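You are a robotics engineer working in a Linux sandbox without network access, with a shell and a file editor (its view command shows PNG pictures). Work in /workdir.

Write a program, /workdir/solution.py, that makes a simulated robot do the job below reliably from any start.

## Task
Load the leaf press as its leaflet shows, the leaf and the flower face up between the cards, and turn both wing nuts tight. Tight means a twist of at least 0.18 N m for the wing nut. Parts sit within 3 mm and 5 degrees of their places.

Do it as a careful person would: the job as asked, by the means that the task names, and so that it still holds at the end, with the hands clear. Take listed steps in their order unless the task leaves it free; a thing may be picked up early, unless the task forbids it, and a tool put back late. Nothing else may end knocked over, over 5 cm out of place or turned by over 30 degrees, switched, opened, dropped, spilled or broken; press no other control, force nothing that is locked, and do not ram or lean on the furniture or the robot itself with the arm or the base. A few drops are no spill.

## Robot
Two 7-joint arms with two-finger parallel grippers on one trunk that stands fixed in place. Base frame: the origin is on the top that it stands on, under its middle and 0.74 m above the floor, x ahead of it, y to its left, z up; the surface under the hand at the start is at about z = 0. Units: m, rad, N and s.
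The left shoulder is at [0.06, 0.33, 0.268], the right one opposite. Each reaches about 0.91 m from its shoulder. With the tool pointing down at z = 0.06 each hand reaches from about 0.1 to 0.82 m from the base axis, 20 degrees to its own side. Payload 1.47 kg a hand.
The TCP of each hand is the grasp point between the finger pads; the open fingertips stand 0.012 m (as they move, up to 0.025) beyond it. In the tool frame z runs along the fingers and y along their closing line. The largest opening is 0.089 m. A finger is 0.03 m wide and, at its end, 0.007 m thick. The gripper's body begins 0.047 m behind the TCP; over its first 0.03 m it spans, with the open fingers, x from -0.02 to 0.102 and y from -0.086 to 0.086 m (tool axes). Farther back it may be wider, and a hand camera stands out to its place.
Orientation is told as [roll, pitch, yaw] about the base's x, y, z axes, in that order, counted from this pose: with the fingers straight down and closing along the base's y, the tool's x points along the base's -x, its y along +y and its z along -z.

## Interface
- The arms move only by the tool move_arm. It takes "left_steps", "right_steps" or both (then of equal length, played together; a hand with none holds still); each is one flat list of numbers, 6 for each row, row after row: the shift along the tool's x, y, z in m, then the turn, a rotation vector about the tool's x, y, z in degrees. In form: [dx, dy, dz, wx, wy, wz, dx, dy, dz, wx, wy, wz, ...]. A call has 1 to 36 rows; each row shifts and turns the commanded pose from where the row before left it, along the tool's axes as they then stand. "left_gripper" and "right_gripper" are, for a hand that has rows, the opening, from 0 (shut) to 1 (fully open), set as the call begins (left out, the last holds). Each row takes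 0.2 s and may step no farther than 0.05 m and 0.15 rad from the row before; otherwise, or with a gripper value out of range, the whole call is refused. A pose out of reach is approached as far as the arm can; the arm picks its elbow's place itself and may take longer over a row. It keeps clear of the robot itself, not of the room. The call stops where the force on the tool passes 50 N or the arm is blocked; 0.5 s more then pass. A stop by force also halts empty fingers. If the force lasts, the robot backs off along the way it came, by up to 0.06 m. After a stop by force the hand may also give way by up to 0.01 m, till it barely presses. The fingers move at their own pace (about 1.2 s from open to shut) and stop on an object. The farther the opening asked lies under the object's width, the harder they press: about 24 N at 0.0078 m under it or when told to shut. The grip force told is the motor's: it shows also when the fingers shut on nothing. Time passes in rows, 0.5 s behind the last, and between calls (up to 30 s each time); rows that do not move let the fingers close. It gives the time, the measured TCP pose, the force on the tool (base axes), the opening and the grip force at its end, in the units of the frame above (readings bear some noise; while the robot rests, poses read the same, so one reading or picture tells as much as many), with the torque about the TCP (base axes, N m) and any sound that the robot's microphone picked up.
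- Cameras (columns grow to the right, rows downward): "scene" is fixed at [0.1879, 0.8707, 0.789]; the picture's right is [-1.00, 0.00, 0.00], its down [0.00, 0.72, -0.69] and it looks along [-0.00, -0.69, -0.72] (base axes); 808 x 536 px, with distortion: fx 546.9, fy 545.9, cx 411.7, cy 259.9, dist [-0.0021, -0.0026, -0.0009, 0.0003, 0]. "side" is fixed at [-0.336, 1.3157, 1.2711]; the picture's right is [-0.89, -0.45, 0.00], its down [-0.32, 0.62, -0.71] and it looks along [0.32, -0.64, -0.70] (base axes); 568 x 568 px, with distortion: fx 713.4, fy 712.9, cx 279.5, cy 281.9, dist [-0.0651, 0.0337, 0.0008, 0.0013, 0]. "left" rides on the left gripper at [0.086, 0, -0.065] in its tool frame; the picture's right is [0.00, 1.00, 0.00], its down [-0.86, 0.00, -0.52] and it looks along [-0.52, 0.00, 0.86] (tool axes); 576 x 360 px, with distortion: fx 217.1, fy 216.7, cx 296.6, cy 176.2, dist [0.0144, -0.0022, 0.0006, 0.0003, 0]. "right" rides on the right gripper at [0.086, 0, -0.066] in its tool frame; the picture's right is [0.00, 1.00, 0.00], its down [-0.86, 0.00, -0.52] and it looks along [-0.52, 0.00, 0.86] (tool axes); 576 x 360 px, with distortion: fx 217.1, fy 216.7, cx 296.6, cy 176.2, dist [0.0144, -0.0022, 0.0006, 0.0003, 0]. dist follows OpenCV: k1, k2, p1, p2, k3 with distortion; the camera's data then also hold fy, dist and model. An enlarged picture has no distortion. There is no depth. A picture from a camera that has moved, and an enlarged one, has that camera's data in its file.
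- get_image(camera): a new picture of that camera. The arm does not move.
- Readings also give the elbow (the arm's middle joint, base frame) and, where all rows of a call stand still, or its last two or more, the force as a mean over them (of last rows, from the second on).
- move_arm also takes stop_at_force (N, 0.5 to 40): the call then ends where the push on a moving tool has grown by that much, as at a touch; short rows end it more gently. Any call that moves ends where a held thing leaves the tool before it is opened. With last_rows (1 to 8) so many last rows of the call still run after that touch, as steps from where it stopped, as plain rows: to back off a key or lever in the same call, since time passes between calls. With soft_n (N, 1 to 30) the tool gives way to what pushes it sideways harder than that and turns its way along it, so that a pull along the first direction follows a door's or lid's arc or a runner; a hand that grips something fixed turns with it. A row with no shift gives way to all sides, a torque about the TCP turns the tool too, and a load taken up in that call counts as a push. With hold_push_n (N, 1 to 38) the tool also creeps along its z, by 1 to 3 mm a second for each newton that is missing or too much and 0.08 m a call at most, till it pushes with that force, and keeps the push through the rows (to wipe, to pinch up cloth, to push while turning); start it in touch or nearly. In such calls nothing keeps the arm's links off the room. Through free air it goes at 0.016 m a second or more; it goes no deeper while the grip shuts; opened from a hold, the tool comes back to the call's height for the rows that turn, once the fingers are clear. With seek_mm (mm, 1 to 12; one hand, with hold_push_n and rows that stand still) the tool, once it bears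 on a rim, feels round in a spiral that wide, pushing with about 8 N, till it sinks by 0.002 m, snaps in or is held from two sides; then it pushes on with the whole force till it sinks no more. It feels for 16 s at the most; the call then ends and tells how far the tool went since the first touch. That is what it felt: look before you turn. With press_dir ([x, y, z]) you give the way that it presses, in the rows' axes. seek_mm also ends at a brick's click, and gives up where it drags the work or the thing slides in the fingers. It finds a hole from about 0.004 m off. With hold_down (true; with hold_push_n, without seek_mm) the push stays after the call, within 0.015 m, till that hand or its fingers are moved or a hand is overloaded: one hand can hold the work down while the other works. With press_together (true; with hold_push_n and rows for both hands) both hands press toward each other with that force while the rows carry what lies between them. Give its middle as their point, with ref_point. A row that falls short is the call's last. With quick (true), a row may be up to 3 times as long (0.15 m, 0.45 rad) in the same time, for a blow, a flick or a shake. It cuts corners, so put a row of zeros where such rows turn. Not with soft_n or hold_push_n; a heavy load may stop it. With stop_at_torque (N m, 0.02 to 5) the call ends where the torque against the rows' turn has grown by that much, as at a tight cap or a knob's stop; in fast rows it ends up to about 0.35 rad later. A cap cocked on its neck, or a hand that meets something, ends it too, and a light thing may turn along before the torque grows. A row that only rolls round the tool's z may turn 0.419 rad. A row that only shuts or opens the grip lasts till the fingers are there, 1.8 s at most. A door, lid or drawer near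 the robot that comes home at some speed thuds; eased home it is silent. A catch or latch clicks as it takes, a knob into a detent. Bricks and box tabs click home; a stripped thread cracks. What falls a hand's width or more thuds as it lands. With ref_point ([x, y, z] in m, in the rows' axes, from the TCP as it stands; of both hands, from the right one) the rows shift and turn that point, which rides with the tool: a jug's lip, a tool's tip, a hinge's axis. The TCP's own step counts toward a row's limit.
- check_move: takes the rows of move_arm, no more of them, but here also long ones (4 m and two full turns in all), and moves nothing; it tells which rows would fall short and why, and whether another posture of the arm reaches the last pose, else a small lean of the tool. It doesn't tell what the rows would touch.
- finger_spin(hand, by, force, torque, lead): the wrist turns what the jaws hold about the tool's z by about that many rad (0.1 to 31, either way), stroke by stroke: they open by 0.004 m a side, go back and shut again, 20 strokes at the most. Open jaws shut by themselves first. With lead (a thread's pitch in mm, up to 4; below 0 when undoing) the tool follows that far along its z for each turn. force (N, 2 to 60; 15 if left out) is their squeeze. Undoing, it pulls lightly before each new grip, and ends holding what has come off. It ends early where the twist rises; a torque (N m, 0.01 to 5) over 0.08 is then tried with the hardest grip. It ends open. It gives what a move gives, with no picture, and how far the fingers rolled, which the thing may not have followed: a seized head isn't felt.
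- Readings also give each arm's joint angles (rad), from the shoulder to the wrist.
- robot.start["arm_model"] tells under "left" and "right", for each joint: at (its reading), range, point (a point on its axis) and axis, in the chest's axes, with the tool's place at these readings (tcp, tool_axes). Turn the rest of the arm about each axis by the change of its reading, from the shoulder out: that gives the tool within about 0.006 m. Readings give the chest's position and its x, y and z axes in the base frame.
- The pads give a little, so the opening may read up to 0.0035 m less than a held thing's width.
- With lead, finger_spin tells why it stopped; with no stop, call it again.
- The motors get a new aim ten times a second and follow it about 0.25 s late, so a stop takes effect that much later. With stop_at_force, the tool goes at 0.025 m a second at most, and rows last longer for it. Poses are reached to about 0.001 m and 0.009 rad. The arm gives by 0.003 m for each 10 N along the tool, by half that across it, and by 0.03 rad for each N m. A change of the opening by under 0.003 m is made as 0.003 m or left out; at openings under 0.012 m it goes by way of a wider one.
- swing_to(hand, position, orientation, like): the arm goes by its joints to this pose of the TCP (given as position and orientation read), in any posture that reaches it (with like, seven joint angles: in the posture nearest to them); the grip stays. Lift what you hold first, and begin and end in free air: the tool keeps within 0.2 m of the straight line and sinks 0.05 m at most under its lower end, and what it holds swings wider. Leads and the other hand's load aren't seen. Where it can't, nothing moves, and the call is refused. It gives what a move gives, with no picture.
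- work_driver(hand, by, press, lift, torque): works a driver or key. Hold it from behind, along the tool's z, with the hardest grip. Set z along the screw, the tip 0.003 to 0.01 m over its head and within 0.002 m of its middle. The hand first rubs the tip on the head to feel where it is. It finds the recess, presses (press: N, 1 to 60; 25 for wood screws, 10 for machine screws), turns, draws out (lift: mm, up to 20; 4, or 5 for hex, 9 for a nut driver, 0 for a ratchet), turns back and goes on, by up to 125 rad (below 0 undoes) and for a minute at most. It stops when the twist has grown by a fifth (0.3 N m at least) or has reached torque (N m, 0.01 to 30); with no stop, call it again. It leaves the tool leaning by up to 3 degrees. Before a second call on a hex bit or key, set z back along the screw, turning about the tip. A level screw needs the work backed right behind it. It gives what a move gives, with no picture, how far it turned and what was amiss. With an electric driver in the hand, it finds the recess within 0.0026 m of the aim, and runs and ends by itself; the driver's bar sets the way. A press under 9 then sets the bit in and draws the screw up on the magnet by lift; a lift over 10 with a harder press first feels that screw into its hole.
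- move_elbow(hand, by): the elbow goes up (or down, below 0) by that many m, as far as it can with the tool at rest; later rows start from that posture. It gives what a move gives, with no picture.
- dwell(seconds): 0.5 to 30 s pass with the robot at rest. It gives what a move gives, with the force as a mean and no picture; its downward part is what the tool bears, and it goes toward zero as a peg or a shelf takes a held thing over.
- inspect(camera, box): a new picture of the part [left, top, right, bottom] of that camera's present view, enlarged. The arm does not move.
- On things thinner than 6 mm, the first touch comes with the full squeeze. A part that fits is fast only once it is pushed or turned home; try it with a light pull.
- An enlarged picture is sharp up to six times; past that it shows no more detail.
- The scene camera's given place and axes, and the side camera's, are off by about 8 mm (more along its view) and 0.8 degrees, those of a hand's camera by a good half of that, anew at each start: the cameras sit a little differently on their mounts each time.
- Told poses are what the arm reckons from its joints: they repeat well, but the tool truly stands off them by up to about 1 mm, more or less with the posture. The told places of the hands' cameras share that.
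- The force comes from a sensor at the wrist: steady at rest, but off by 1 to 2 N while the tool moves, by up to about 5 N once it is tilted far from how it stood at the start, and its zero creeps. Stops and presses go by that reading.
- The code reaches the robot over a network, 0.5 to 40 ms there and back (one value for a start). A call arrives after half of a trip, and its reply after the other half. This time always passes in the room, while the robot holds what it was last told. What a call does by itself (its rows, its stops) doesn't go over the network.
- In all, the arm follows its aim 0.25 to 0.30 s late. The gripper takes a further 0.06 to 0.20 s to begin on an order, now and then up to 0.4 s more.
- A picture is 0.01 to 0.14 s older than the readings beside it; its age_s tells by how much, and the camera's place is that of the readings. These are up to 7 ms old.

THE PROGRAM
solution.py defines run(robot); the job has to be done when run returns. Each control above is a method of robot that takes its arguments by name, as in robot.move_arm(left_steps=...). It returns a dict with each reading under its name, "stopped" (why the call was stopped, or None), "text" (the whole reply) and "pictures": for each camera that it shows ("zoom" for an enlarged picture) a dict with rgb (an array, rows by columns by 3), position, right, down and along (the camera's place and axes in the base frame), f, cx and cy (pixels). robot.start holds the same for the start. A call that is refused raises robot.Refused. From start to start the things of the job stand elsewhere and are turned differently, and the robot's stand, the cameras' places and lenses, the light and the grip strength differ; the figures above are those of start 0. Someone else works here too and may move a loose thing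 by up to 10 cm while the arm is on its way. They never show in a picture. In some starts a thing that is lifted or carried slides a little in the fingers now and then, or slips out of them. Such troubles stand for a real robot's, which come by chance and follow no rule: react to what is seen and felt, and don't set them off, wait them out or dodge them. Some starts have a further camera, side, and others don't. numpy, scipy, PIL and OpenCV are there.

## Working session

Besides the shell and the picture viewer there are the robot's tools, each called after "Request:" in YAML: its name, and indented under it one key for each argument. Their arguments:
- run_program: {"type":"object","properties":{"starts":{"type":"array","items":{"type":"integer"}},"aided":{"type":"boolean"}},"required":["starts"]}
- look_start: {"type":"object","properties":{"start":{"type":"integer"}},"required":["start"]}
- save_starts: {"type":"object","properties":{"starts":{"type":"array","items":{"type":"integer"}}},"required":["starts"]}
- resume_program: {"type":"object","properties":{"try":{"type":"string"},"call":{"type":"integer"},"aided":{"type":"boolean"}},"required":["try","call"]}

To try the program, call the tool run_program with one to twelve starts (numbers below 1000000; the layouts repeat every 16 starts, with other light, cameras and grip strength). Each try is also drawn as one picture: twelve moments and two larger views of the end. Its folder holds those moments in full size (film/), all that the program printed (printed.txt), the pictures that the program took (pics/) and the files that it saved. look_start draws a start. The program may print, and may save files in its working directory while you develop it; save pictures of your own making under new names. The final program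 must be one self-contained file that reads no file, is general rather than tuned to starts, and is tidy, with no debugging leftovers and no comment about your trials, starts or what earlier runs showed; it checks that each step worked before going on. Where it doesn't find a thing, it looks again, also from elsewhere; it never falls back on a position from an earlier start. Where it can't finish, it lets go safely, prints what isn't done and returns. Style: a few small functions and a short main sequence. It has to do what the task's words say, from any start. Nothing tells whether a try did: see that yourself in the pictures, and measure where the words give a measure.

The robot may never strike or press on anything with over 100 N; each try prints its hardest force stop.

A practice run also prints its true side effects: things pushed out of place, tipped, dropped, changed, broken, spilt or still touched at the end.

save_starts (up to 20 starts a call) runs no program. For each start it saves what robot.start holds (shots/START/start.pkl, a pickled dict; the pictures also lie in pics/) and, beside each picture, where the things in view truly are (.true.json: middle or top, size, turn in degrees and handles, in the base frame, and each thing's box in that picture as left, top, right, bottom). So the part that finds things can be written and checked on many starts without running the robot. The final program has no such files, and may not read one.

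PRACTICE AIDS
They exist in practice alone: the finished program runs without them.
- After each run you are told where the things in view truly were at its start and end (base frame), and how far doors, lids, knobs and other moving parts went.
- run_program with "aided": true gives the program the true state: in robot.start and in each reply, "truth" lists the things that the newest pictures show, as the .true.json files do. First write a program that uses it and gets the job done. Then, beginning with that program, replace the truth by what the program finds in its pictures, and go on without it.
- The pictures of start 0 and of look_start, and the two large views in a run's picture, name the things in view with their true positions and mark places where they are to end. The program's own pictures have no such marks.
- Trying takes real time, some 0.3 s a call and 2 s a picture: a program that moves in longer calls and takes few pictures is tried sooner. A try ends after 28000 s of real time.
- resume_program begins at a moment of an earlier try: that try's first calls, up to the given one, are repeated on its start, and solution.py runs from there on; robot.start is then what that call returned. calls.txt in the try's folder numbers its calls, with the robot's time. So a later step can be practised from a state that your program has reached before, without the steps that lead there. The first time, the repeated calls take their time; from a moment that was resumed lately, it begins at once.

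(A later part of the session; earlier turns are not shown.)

```bash
cd /workdir; for r in 014_start0 015_start0; do echo == $r; sed -n '/^def run/,$p' runs/$r/solution.py; cut -c1-200 runs/$r/printed.txt | head -70; done
```

```text
== 014_start0
def run(robot):
    L,R=Arm(robot,'left'),Arm(robot,'right')
    for a in (L,R):
        T=a.aim.copy(); T[2,3]=0.35; a.go(T); a.go(hand_pose([0.285,a.sign*0.72,0.35],a.sign*1.0))
    a=L; a.go(hand_pose([0.3,0.06,0.2],0))
    def rel(p):
        C=np.eye(4); C[:3]=np.c_[p['right'],p['down'],p['along'],p['position']]; D=np.linalg.inv(a.pose())@C
        return np.r_[D[:3,3]*1e3,Rot.from_matrix(D[:3,:3]).as_rotvec()*1e3].round(1)
    for az in (0,-1.57,-3.0):
        a.go(hand_pose([0.216,0.057,0.15],az)); z=a.pic([0,0,576,360]); print('zoom',rel(z))
        a.r=robot.dwell(seconds=0.5); print(' after dwell',rel(z)); print(' full',rel(a.pic()))
    rng=np.random.default_rng(0)
    for k in range(6):
        T=hand_pose([0.216+rng.normal()*0.02,0.057+rng.normal()*0.02,0.1],rng.normal()*0.3); a.go(T); out=[]
        for i in range(4):
            E=a.pose(); e=np.r_[(E[:3,3]-T[:3,3])*1e3,Rot.from_matrix(E[:3,:3]@T[:3,:3].T).as_rotvec()*1e3]; out.append(str(e.round(1)))
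            a.aim=E; a.go(T)
        print(' '.join(out))
    # move the base
    T=hand_pose([0.216,0.057,0.1],np.radians(2)); a.go(T); T[2,3]=0.025; a.go(T); a.grip(0.066); print(a.read('grip_width'),a.read('gripper_force'),a.read('contact_force'))
    T[2,3]=0.035; a.go(T); a.r=robot.dwell(seconds=1); print(a.read('contact_force'))
    a.go(hand_pose([0.28,0.09,0.035],np.radians(-35))); a.go(hand_pose([0.28,0.09,0.0255],np.radians(-35))); a.grip(0.089); a.go(hand_pose([0.28,0.09,0.2],np.radians(-35)))
zoom [  85.9   -0.3  -65.4 -427.6 -425.6 1528.6]
 after dwell [  85.7   -0.5  -65.4 -426.8 -424.8 1528.8]
 full [  85.7   -0.4  -65.4 -427.  -425.  1529.1]
zoom [  85.2   -0.   -65.1 -425.  -424.9 1529.5]
 after dwell [  85.3    0.1  -65.2 -425.  -424.9 1529.5]
 full [  85.2   -0.   -65.2 -425.  -424.7 1528.9]
zoom [  85.7    0.3  -65.1 -423.7 -427.3 1528.3]
 after dwell [  85.8    0.6  -65.  -423.4 -427.9 1530.3]
 full [  85.7    0.5  -65.1 -423.5 -428.  1529.5]
[ 0.4  0.5 -0.4  5.9  1.1  1.5] [ 0.3 -0.6  0.7 -3.3  1.4  1.5] [-0.8  0.3 -0.3 -3.3  1.4  1.5] [ 0.5 -0.5 -0.5 -3.3  1.4  1.5]
[-0.4 -0.1  0.4  4.9 -8.5 -1.9] [-0.1  0.1  0.3  3.   0.3 -1.9] [-0.2  0.3  0.3 -5.2  1.5 -1.9] [-0.1  0.1 -0.9  3.   0.3 -1.9]
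[ 0.3  0.3  0.  -4.5  3.   3.5] [0.3 0.1 0.  4.7 3.1 3.5] [-0.7  0.3  0.   3.6 -6.9 -5.5] [ 0.5  0.2 -0.1 -5.5  3.2  3.5]
[-0.3 -0.3  0.3  2.1 -4.   3.2] [-0.2 -0.4  0.3  2.   5.  -5.8] [ 0.6 -0.2  0.  -7.  -3.1  3.2] [-0.4  0.6  0.   2.1 -4.   3.2]
[ 0.5 -0.1 -0.2  3.   2.1 -2.8] [-0.3 -0.2  0.   3.   2.1 -2.8] [ 0.1  0.4 -0.2 -2.4  2.   2.2] [ 0.1  0.4 -0.2 -2.4  2.   2.2]
[-0.5 -0.7  0.3 -0.3 -3.  -2.7] [ 0.5  0.5  0.1 -0.3 -3.  -2.7] [-0.3  0.1  0.2 -1.5  5.2 -0.7] [-0.4  0.2  0.1 -0.4 -4.  -0.7]
0.066 0.1 [-0.1, -0.2, 0.1]
[0.0, -0.1, 0.0]
== 015_start0
def run(robot):
    L,R=Arm(robot,'left'),Arm(robot,'right')
    for a in (L,R):
        T=a.aim.copy(); T[2,3]=0.35; a.go(T); a.go(hand_pose([0.285,a.sign*0.72,0.35],a.sign*1.0))
    def scan(a,foot,b,z,az):
        u=np.array([np.cos(b),np.sin(b)]); rs=np.arange(0.2,0.05,-0.0075)
        q0=a.coords(a.aim,a.sign*a.read('joint angles')[6]); q1=a.coords(hand_pose([*(foot+0.27*u),z],az))
        P=[join(q0+(q1-q0)*(i+1)/4) for i in range(4)]+[hand_pose([*(foot+r*u),z],az) for r in rs]
        t=robot.check_move(**{a.side+'_steps':a.rows(P)})['text']
        m=re.search(r'row (\d+)',t)
        if not m: return 'ok'
        i=int(m.group(1))-5
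        why=re.search(r'row \d+: ([^;]*)',t)
        return ('%.0f'%(rs[i]*1e3+7.5) if i>=0 else 'pre')+(why.group(1)[-9:].replace(' ','_') if why else '?')
    a=L; a.go(hand_pose([0.3,0.06,0.2],0))
    for z in (0.04,0.085,0.15):
        for b in (0,-0.8):
            print('pole',z,b,[scan(L,np.zeros(2),b,z,b+d) for d in (0,1.57,-1.57,-2.6)])
    H=lambda x,y,z,az:hand_pose([x,y,z],np.radians(az))
    a.go(H(0.216,0.057,0.1,2)); a.go(H(0.216,0.057,0.025,2)); a.grip(0.066); print(a.read('grip_width'),a.read('gripper_force'),a.read('contact_force'))
    a.go(H(0.216,0.057,0.045,2)); a.r=robot.dwell(seconds=1); print(a.read('contact_force'))
    a.go(H(0.28,0.09,0.045,-35)); a.go(H(0.28,0.09,0.0255,-35)); a.grip(0.089); a.go(H(0.28,0.09,0.2,-35))
pole 0.04 0 ["72ot's_body", "110ot's_body", "110ot's_body", "80ot's_body"]
pole 0.04 -0.8 ["72ot's_body", "117ot's_body", "117ot's_body", "80ot's_body"]
pole 0.085 0 ["57ot's_body", "95ot's_body", "95ot's_body", 'ok']
pole 0.085 -0.8 ['preother_arm', "95ot's_body", "95ot's_body", "72ot's_body"]
pole 0.15 0 ['ok', "72ot's_body", "72ot's_body", 'ok']
pole 0.15 -0.8 ['preother_arm', 'preother_arm', 'preother_arm', '208other_arm']
0.0721 19.3 [0.1, -0.3, 0.2]
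[0.1, 0.0, -2.0]
```

```bash
cd /workdir; for r in 005_start0 006_start0 007_start0; do echo == $r; sed -n '/^def run/,$p' runs/$r/solution.py | cut -c1-220 | tail -32; cut -c1-230 runs/$r/printed.txt | tail -40; done
```

```text
== 005_start0
    for i in range(4): b.raw(h,[0.0004,0,0,0,0,0])
    for i in range(4): b.raw(h,[-0.0004,0,0,0,0,0])
    for i in range(3): b.raw(h,[0,0.0004,0,0,0,0])
    for i in range(3): b.raw(h,[0,0,0,0,0,0.2])
    for i in range(3): b.raw(h,[0,0,0,0,0,-0.2])
    for i in range(3): b.raw(h,[0,0,0,0,0.2,0])
    print(robot.check_move(right_steps=[0,0,0,0,0,140]))
    print(robot.check_move(right_steps=[0,0,0,0,0,-220]))
    b.go(h,[0.36,-0.0,0.15],frame(40,0)); print(b.r['right_joint angles'])
    b.go(h,[0.37,0.02,0.08],frame(40,60),grip=0.045/0.089); print(b.r['right_joint angles'])
    b.pic(h); s=b.pic('scene'); b.zoom_at('scene',s,[0.33,0,0.1],3)
    # finger tip length: touch the table
    b.go(h,[0.33,-0.02,0.08],frame(40,60))
    b.go(h,[0.33,-0.02,0.04],frame(40,60))
    b.grip(h,0.033)
    b.go(h,[0.33,-0.02,0.01],frame(40,60),stop_at_force=2,step=0.002)
    b.raw(h,[0]*18)
    s=b.pic('scene'); b.zoom_at('scene',s,[0.33,-0.02,0.03],6); b.zoom_at('scene',s,[0.25,-0.08,0.1],2.5)
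    b.go(h,[0.33,-0.02,0.06],frame(40,60))
    b.go(h,[0.33,-0.02,0.06],frame(40,0))
    for w in (0.089,0.07,0.056,0.033,0.014,0.0):
        b.grip(h,w)
        b.go(h,[0.33,-0.02,0.032],frame(40,0))
        b.go(h,[0.33,-0.02,0.005],frame(40,0),stop_at_force=2,step=0.002)
        b.raw(h,[0]*18)
        b.go(h,[0.33,-0.02,0.04],frame(40,0))
    b.grip(h,0.033)
    b.go(h,[0.33,-0.02,0.05],frame(40,-30))
    b.go(h,[0.33,-0.02,0.015],frame(40,-30),stop_at_force=2,step=0.002)
    b.raw(h,[0]*18)
    s=b.pic('scene'); b.zoom_at('scene',s,[0.38,0.02,0.05],4)
    b.go(h,[0.33,-0.02,0.1],frame(40,0))
raw t 29.8 p [0.3292, -0.0201, 0.0397] o [-0.007, 1.049, -2.452] F [0.3, 0.2, 0.2] M [0.01, 0.08, -0.02] w 0.0323 0.1 STOP: None []
go [ 0.33 -0.02  0.01] t 32.2 p [0.3293, -0.0198, 0.0255] o [0.005, 1.043, -2.442] F [0.4, 0.1, 0.6] M [0.04, 0.08, 0.0] w 0.0323 0.0 STOP: stopped in row 9 (right hand): the force on the tool changed by as much as was asked; the 
raw t 33.3 p [0.3293, -0.0198, 0.0255] o [0.005, 1.043, -2.442] F [0.4, 0.3, 0.4] M [0.05, 0.08, 0.0] w 0.0326 0.3 STOP: None []
go [ 0.33 -0.02  0.06] t 34.1 p [0.3305, -0.021, 0.0606] o [-0.007, 1.047, -2.443] F [0.4, 0.2, 0.1] M [0.02, 0.08, -0.01] w 0.0323 0.0 STOP: None []
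go [ 0.33 -0.02  0.06] t 36.4 p [0.3301, -0.0192, 0.059] o [0.005, 0.003, -2.445] F [0.6, 0.0, 0.1] M [0.0, 0.09, 0.0] w 0.0323 0.0 STOP: None []
raw t 38.1 p [0.3302, -0.0193, 0.0593] o [0.005, 0.002, -2.445] F [0.5, 0.1, 0.1] M [-0.02, 0.08, 0.0] w 0.0887 0.0 STOP: None []
go [ 0.33  -0.02   0.032] t 38.8 p [0.3302, -0.0201, 0.0318] o [-0.002, -0.002, -2.445] F [0.3, 0.4, -0.2] M [-0.05, 0.04, -0.01] w 0.0887 0.1 STOP: None []
go [ 0.33  -0.02   0.005] t 40.2 p [0.33, -0.0198, 0.0279] o [-0.002, -0.002, -2.445] F [0.2, 0.2, 0.3] M [0.0, 0.04, 0.0] w 0.0887 0.0 STOP: stopped in row 4 (right hand): the force on the tool changed by as much as was asked; th
raw t 41.3 p [0.33, -0.0198, 0.028] o [-0.002, -0.002, -2.445] F [0.2, 0.1, 0.4] M [-0.01, 0.05, 0.01] w 0.0887 0.0 STOP: None []
go [ 0.33 -0.02  0.04] t 42.0 p [0.3295, -0.0202, 0.0391] o [-0.002, -0.002, -2.445] F [0.3, 0.0, -0.1] M [0.0, 0.05, 0.0] w 0.0887 0.1 STOP: None []
raw t 43.1 p [0.3296, -0.0203, 0.0391] o [-0.002, -0.002, -2.445] F [0.3, 0.2, 0.0] M [-0.03, 0.05, 0.0] w 0.07 0.0 STOP: None []
go [ 0.33  -0.02   0.032] t 44.0 p [0.33, -0.0204, 0.0324] o [0.003, 0.004, -2.445] F [0.2, 0.2, -0.2] M [-0.03, 0.06, 0.0] w 0.07 0.0 STOP: None []
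go [ 0.33  -0.02   0.005] t 46.3 p [0.3303, -0.0198, 0.0187] o [0.003, 0.004, -2.445] F [0.7, 0.3, 0.3] M [-0.03, 0.07, 0.0] w 0.07 0.2 STOP: stopped in row 9 (right hand): the force on the tool changed by as much as was asked; th
raw t 47.4 p [0.3302, -0.0198, 0.0187] o [0.003, 0.004, -2.445] F [0.7, 0.3, 0.5] M [-0.03, 0.06, -0.01] w 0.07 0.3 STOP: None []
go [ 0.33 -0.02  0.04] t 48.1 p [0.3298, -0.0211, 0.0393] o [-0.002, -0.002, -2.437] F [0.0, 0.0, -0.3] M [-0.01, 0.02, 0.0] w 0.07 0.1 STOP: None []
raw t 49.2 p [0.33, -0.0208, 0.0394] o [-0.002, -0.002, -2.437] F [0.2, 0.0, -0.2] M [0.0, 0.03, 0.0] w 0.0561 0.1 STOP: None []
go [ 0.33  -0.02   0.032] t 50.0 p [0.3306, -0.0199, 0.0324] o [-0.002, -0.002, -2.445] F [0.2, -0.1, 0.0] M [-0.01, 0.02, 0.0] w 0.0561 0.1 STOP: None []
go [ 0.33  -0.02   0.005] t 52.0 p [0.3298, -0.0192, 0.0218] o [-0.002, -0.002, -2.445] F [0.2, 0.0, 0.8] M [0.01, 0.05, 0.0] w 0.0561 0.2 STOP: stopped in row 8 (right hand): the force on the tool changed by as much as was asked;
raw t 53.1 p [0.3298, -0.0192, 0.0218] o [-0.002, -0.002, -2.445] F [0.4, 0.1, 0.6] M [0.0, 0.06, 0.01] w 0.0561 0.1 STOP: None []
go [ 0.33 -0.02  0.04] t 53.8 p [0.3298, -0.0211, 0.0402] o [0.003, 0.005, -2.446] F [0.3, 0.2, -0.2] M [-0.02, 0.06, 0.0] w 0.0561 0.1 STOP: None []
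raw t 55.1 p [0.3298, -0.02, 0.0401] o [0.003, 0.004, -2.446] F [0.3, 0.1, -0.1] M [-0.01, 0.05, 0.0] w 0.0326 0.0 STOP: None []
go [ 0.33  -0.02   0.032] t 55.9 p [0.3308, -0.0203, 0.0311] o [-0.002, -0.004, -2.445] F [0.2, 0.3, 0.0] M [-0.04, 0.03, 0.0] w 0.0326 0.0 STOP: None []
go [ 0.33  -0.02   0.005] t 57.6 p [0.3309, -0.0199, 0.0245] o [-0.002, -0.002, -2.445] F [0.3, 0.0, 0.4] M [-0.03, 0.07, 0.0] w 0.0326 0.0 STOP: stopped in row 6 (right hand): the force on the tool changed by as much as was asked
raw t 58.7 p [0.3309, -0.0199, 0.0245] o [-0.002, -0.002, -2.445] F [0.5, 0.1, 0.3] M [-0.02, 0.05, 0.0] w 0.0326 0.0 STOP: None []
go [ 0.33 -0.02  0.04] t 59.4 p [0.3292, -0.0207, 0.0404] o [-0.002, -0.002, -2.435] F [0.5, 0.5, -0.4] M [-0.07, 0.07, 0.0] w 0.0326 0.2 STOP: None []
raw t 60.7 p [0.3291, -0.0207, 0.0404] o [0.003, 0.005, -2.436] F [0.1, 0.8, -0.2] M [-0.12, 0.01, 0.0] w 0.0139 0.1 STOP: None []
go [ 0.33  -0.02   0.032] t 61.5 p [0.3305, -0.0194, 0.0316] o [-0.001, -0.002, -2.444] F [0.4, 0.0, -0.1] M [0.0, 0.06, 0.0] w 0.0139 0.0 STOP: None []
go [ 0.33  -0.02   0.005] t 63.1 p [0.3304, -0.0195, 0.0253] o [-0.001, -0.002, -2.445] F [0.4, 0.2, 0.5] M [-0.06, 0.08, 0.0] w 0.0139 0.1 STOP: stopped in row 6 (right hand): the force on the tool changed by as much as was asked
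raw t 64.2 p [0.3303, -0.0195, 0.0253] o [-0.001, -0.002, -2.445] F [0.6, 0.0, 0.3] M [-0.02, 0.07, 0.0] w 0.0139 0.0 STOP: None []
go [ 0.33 -0.02  0.04] t 64.9 p [0.3301, -0.0212, 0.0394] o [-0.001, -0.002, -2.445] F [0.6, 0.2, -0.3] M [-0.03, 0.09, -0.01] w 0.0139 0.0 STOP: None []
raw t 66.0 p [0.33, -0.0202, 0.0394] o [-0.001, -0.002, -2.445] F [0.4, 0.0, -0.1] M [0.0, 0.06, 0.0] w 0.0 19.7 STOP: None []
go [ 0.33  -0.02   0.032] t 66.8 p [0.3294, -0.0199, 0.0325] o [-0.001, -0.002, -2.444] F [0.7, 0.2, -0.5] M [-0.03, 0.11, 0.0] w 0.0 19.1 STOP: None []
go [ 0.33  -0.02   0.005] t 68.5 p [0.3301, -0.0199, 0.0244] o [-0.001, -0.002, -2.444] F [0.3, 0.1, 0.3] M [-0.01, 0.05, 0.0] w 0.0 19.5 STOP: stopped in row 6 (right hand): the force on the tool changed by as much as was asked; 
raw t 69.6 p [0.3301, -0.0199, 0.0244] o [-0.001, -0.002, -2.445] F [0.4, 0.1, 0.1] M [0.01, 0.05, 0.0] w 0.0 19.8 STOP: None []
go [ 0.33 -0.02  0.04] t 70.3 p [0.3297, -0.0207, 0.0398] o [0.003, 0.005, -2.443] F [0.6, 0.2, -0.2] M [-0.02, 0.09, 0.0] w 0.0 19.7 STOP: None []
raw t 71.7 p [0.3297, -0.0206, 0.0398] o [0.003, 0.005, -2.443] F [0.7, 0.2, 0.1] M [-0.03, 0.11, 0.0] w 0.0326 0.0 STOP: None []
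go [ 0.33 -0.02  0.05] t 73.1 p [0.3297, -0.0197, 0.0502] o [0.0, -0.525, -2.438] F [1.1, -0.1, 0.3] M [0.02, 0.11, -0.06] w 0.0326 0.1 STOP: None []
go [ 0.33  -0.02   0.015] t 76.2 p [0.3298, -0.0195, 0.029] o [-0.002, -0.526, -2.447] F [0.3, 0.3, 0.5] M [-0.01, 0.05, -0.03] w 0.0326 0.0 STOP: stopped in row 13 (right hand): the force on the tool changed by as much as was ask
raw t 77.3 p [0.3297, -0.0196, 0.029] o [-0.002, -0.526, -2.447] F [0.4, 0.2, 0.2] M [0.0, 0.06, -0.03] w 0.0326 0.1 STOP: None []
go [ 0.33 -0.02  0.1 ] t 78.8 p [0.3297, -0.02, 0.0996] o [0.0, 0.0, -2.44] F [0.4, -0.4, -0.2] M [0.06, 0.07, 0.0] w 0.0326 0.1 STOP: None []
== 006_start0
def run(robot):
    b=B(robot)
    h='right'
    b.go(h,[0.38,-0.05,0.2],R0)
    b.go(h,[0.36,-0.0,0.15],frame(40,0))
    a=frame(40,0)[:,0]
    G=np.array([0.378,0.027,0.007])-a*0.004
    g=np.array([-0.0098,0,0.0215])
    R=frame(40,60); p=G-R@g
    b.go(h,p+[0,0,0.04],R,grip=0.044/0.089)
    b.go(h,p+[0,0,0.01],R)
    b.go(h,p,R,stop_at_force=3)
    P=b.pic(h); b.zoom_at(h,P,G,4)
    b.grip(h,0.029)
    b.zoom_at(h,P,G,4)
    b.go(h,p+[0,0,0.04],R)
    b.zoom_at(h,P,G,4); s=b.pic('scene'); b.zoom_at('scene',s,G+[0,0,0.04],6); print(b.things('wing nut'))
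    R=frame(40,-30); G2=np.array([0.365,0.0,0.013]); p=G2-R@g
    b.go(h,p+[0,0,0.04],R)
    b.go(h,p+[0,0,0.01],R)
    b.go(h,p,R,stop_at_force=2,step=0.002)
    s=b.pic('scene'); b.zoom_at('scene',s,G2,6); print(b.things('wing nut'))
    b.grip(h,0.042)
    s=b.pic('scene'); b.zoom_at('scene',s,G2,6); print(b.things('wing nut'))
    b.go(h,p+[0,0,0.04],R)
    b.go(h,G2+[0,0,0.05],frame(40,0))
    P=b.pic(h); b.zoom_at(h,P,G2,5); print(b.things('wing nut'))
go [ 0.38 -0.05  0.2 ] t 2.1 p [0.3805, -0.0492, 0.2008] o [0.0, 0.0, -0.002] F [-0.1, 0.1, -0.1] M [-0.01, -0.01, -0.01] w 0.0887 0.1 STOP: None []
go [ 0.36 -0.    0.15] t 7.0 p [0.3601, -0.0013, 0.1496] o [0.003, 0.0, -2.442] F [0.1, 0.1, 0.1] M [-0.02, 0.02, 0.0] w 0.0887 0.1 STOP: None []
go [0.3644 0.0156 0.0662] t 9.8 p [0.3636, 0.0161, 0.0664] o [-0.007, 1.04, -2.452] F [0.5, -0.3, -0.1] M [0.07, 0.07, 0.05] w 0.0435 0.0 STOP: None []
go [0.3644 0.0156 0.0362] t 10.5 p [0.3652, 0.0152, 0.0364] o [0.005, 1.056, -2.437] F [0.3, 0.1, 0.0] M [0.03, 0.06, -0.01] w 0.0435 0.0 STOP: None []
go [0.3644 0.0156 0.0262] t 11.5 p [0.3636, 0.0152, 0.026] o [-0.003, 1.047, -2.445] F [0.4, 0.2, 0.1] M [0.01, 0.09, -0.02] w 0.0435 0.0 STOP: None []
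raw t 12.8 p [0.3637, 0.0153, 0.0262] o [-0.005, 1.049, -2.445] F [0.3, 0.3, 0.4] M [0.01, 0.09, -0.02] w 0.0326 18.6 STOP: None []
go [0.3644 0.0156 0.0662] t 13.6 p [0.3645, 0.0164, 0.0664] o [-0.004, 1.047, -2.445] F [0.0, -0.3, -0.1] M [0.05, 0.06, 0.01] w 0.0326 18.6 STOP: None []
[{'name': 'wing nut', 'centre': [0.423, 0.137, 0.007], 'size': [0.033, 0.014, 0.018], 'yaw': -157.0, 'tilt': 90, 'foot_top_z': [0.0, 0.014]}, {'name': 'wing nut', 'centre': [0.378, 0.028, 0.048], 'size': [0.033, 0.014, 0.018], 'ya
go [0.3797 0.0124 0.0667] t 16.8 p [0.3801, 0.0122, 0.0667] o [0.0, -0.525, -2.443] F [0.3, -0.1, -0.1] M [0.02, 0.04, -0.04] w 0.0326 18.5 STOP: None []
go [0.3797 0.0124 0.0367] t 17.6 p [0.3795, 0.0114, 0.0361] o [0.0, -0.525, -2.443] F [0.1, 0.2, 0.0] M [-0.01, 0.02, -0.02] w 0.0326 18.6 STOP: None []
go [0.3797 0.0124 0.0267] t 19.4 p [0.3804, 0.0133, 0.029] o [0.0, -0.525, -2.443] F [0.2, 0.3, 0.4] M [-0.01, 0.02, -0.01] w 0.0326 18.6 STOP: stopped in row 5 (right hand): the force on the tool changed by as much as was asked; 
[{'name': 'wing nut', 'centre': [0.423, 0.137, 0.007], 'size': [0.033, 0.014, 0.018], 'yaw': -157.0, 'tilt': 90, 'foot_top_z': [0.0, 0.014]}, {'name': 'wing nut', 'centre': [0.366, 0.001, 0.011], 'size': [0.033, 0.014, 0.018], 'ya
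raw t 20.6 p [0.3804, 0.0133, 0.0289] o [0.0, -0.525, -2.443] F [0.0, 0.3, -0.1] M [-0.03, 0.01, 0.0] w 0.0422 0.1 STOP: None []
[{'name': 'wing nut', 'centre': [0.423, 0.137, 0.007], 'size': [0.033, 0.014, 0.018], 'yaw': -157.0, 'tilt': 90, 'foot_top_z': [0.0, 0.014]}, {'name': 'wing nut', 'centre': [0.367, 0.002, 0.009], 'size': [0.033, 0.014, 0.018], 'ya
go [0.3797 0.0124 0.0667] t 21.4 p [0.3794, 0.0123, 0.0668] o [0.0, -0.524, -2.443] F [0.6, 0.2, 0.0] M [-0.02, 0.08, -0.04] w 0.0422 0.1 STOP: None []
go [0.365 0.    0.063] t 22.7 p [0.3651, 0.0001, 0.0625] o [0.002, 0.005, -2.454] F [0.2, -0.1, 0.0] M [0.02, 0.04, 0.0] w 0.0422 0.1 STOP: None []
[{'name': 'wing nut', 'centre': [0.423, 0.137, 0.007], 'size': [0.033, 0.014, 0.018], 'yaw': -157.0, 'tilt': 90, 'foot_top_z': [0.0, 0.014]}, {'name': 'wing nut', 'centre': [0.367, 0.002, 0.009], 'size': [0.033, 0.014, 0.018], 'ya
== 007_start0
def run(robot):
    b=B(robot)
    h='right'
    b.raw(h,[0]*6)
    R=frame(40)
    b.go(h,[0.367,0.002,0.0295],R)
    b.grip(h,0.029)
    b.go(h,[0.367,0.002,0.1],R)
    S=np.array([0.301,0.060,0.054])
    R=frame(120)
    b.go(h,S+[0,0,0.0295+0.005],R)
    P=b.pic(h); b.zoom_at(h,P,S+[0,0,0.005],5)
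    b.go(h,S+[0,0,0.0295-0.006],R,stop_at_force=3,step=0.001)
    b.zoom_at(h,P,S+[0,0,0.005],5); b.pic(h); print(b.things('wing nut')[-1])
    b.raw(h,[0]*12,hold_push_n=4)
    for i in range(5):
        b.raw(h,[0,0,0,0,0,9]*4,hold_push_n=4); print(b.r['right_joint angles'])
    b.zoom_at(h,P,S+[0,0,0.005],5); b.pic(h); print(b.things('wing nut'), b.things('press base'))
    b.raw(h,[0,0,-0.001,0,0,0]*3,stop_at_force=4)
    b.raw(h,[0]*12,hold_push_n=2)
    b.r=robot.finger_spin(hand=h,by=12,lead=1.0); b.say(h,'spin')
    P=b.pic(h);b.zoom_at(h,P,S+[0,0,0.005],5);  print(b.things('wing nut'), b.things('press base'))
raw t 23.4 p [0.3647, 0.0003, 0.0625] o [0.002, 0.004, -2.452] F [0.2, -0.1, -0.2] M [0.02, 0.03, 0.0] w 0.0422 0.1 STOP: None []
go [0.367  0.002  0.0295] t 24.2 p [0.3671, 0.0019, 0.0296] o [0.004, -0.004, -2.442] F [0.7, 0.1, 0.2] M [-0.01, 0.11, -0.01] w 0.0422 0.1 STOP: None []
raw t 25.5 p [0.367, 0.0011, 0.0293] o [0.004, -0.004, -2.442] F [0.2, -0.1, 0.3] M [0.01, 0.03, -0.01] w 0.0326 18.4 STOP: None []
go [0.367 0.002 0.1  ] t 26.6 p [0.3674, 0.0025, 0.1004] o [-0.003, 0.0, -2.442] F [0.3, 0.0, -0.4] M [0.0, 0.05, 0.0] w 0.0326 18.4 STOP: None []
go [0.301  0.06   0.0885] t 29.1 p [0.3009, 0.0597, 0.0888] o [0.002, 0.002, -1.046] F [0.6, 0.1, 0.0] M [-0.01, 0.1, 0.0] w 0.0326 18.8 STOP: None []
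go [0.301  0.06   0.0775] t 32.0 p [0.3009, 0.06, 0.0808] o [0.0, 0.003, -1.049] F [0.4, 0.0, 0.5] M [-0.01, 0.06, 0.0] w 0.0326 18.0 STOP: stopped in row 11 (right hand): the force on the tool changed by as much as was asked; the
{'name': 'wing nut', 'centre': [0.301, 0.06, 0.061], 'size': [0.033, 0.014, 0.018], 'yaw': 30.0, 'tilt': 0, 'foot_top_z': [0.052, 0.07]}
raw t 32.9 p [0.3009, 0.0601, 0.0808] o [0.0, 0.003, -1.049] F [-0.8, -2.1, 5.1] M [-0.06, 0.09, 0.01] w 0.0326 18.2 STOP: None []
raw t 34.3 p [0.3009, 0.0601, 0.0807] o [0.0, 0.003, -1.677] F [-1.2, -2.0, 5.5] M [-0.05, 0.09, 0.03] w 0.0326 18.7 STOP: None []
[-1.491, -0.237, 2.505, 2.269, 0.223, 0.689, -0.611]
raw t 35.6 p [0.301, 0.0601, 0.0807] o [0.0, 0.004, -2.304] F [-0.4, -0.9, 3.4] M [0.03, 0.08, 0.02] w 0.0326 18.7 STOP: None []
[-1.354, -0.267, 2.367, 2.267, 0.29, 0.7, -0.031]
raw t 36.9 p [0.301, 0.0601, 0.0806] o [0.0, 0.004, -2.934] F [-0.4, -0.8, 3.1] M [-0.04, 0.04, 0.03] w 0.0326 18.1 STOP: None []
[-1.216, -0.316, 2.225, 2.26, 0.379, 0.721, 0.536]
raw t 38.2 p [0.3011, 0.06, 0.0805] o [0.0, 0.0, 2.721] F [-0.6, -0.3, 3.2] M [0.01, 0.06, 0.03] w 0.0326 18.8 STOP: None []
[-1.087, -0.389, 2.086, 2.25, 0.501, 0.757, 1.077]
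raw t 39.5 p [0.301, 0.0599, 0.0804] o [0.0, -0.004, 2.095] F [-0.8, -0.9, 2.9] M [-0.03, 0.09, 0.03] w 0.0326 18.6 STOP: None []
[-0.979, -0.49, 1.962, 2.238, 0.646, 0.815, 1.6]
[{'name': 'wing nut', 'centre': [0.423, 0.137, 0.007], 'size': [0.033, 0.014, 0.018], 'yaw': -157.0, 'tilt': 90, 'foot_top_z': [0.0, 0.014]}, {'name': 'wing nut', 'centre': [0.301, 0.06, 0.06], 'size': [0.033, 0.014, 0.018], 'yaw'
raw t 40.7 p [0.301, 0.0597, 0.0819] o [-0.002, -0.004, 2.095] F [0.4, 0.4, -1.7] M [-0.01, 0.0, -0.02] w 0.0326 18.2 STOP: None []
raw t 41.6 p [0.3012, 0.0602, 0.0805] o [0.0, -0.004, 2.096] F [1.1, -1.5, 2.4] M [-0.04, 0.06, 0.02] w 0.0326 18.3 STOP: None []
spin t 95.4 p [0.3, 0.0616, 0.079] o [0.005, -0.009, 2.669] F [0.4, 0.1, 0.0] M [-0.01, 0.06, 0.0] w 0.0483 0.1 STOP: None ['fingers rolled: 12.008', 'strokes: 5']
[{'name': 'wing nut', 'centre': [0.423, 0.137, 0.007], 'size': [0.033, 0.014, 0.018], 'yaw': -157.0, 'tilt': 90, 'foot_top_z': [0.0, 0.014]}, {'name': 'wing nut', 'centre': [0.299, 0.062, 0.058], 'size': [0.033, 0.014, 0.018], 'ya
```

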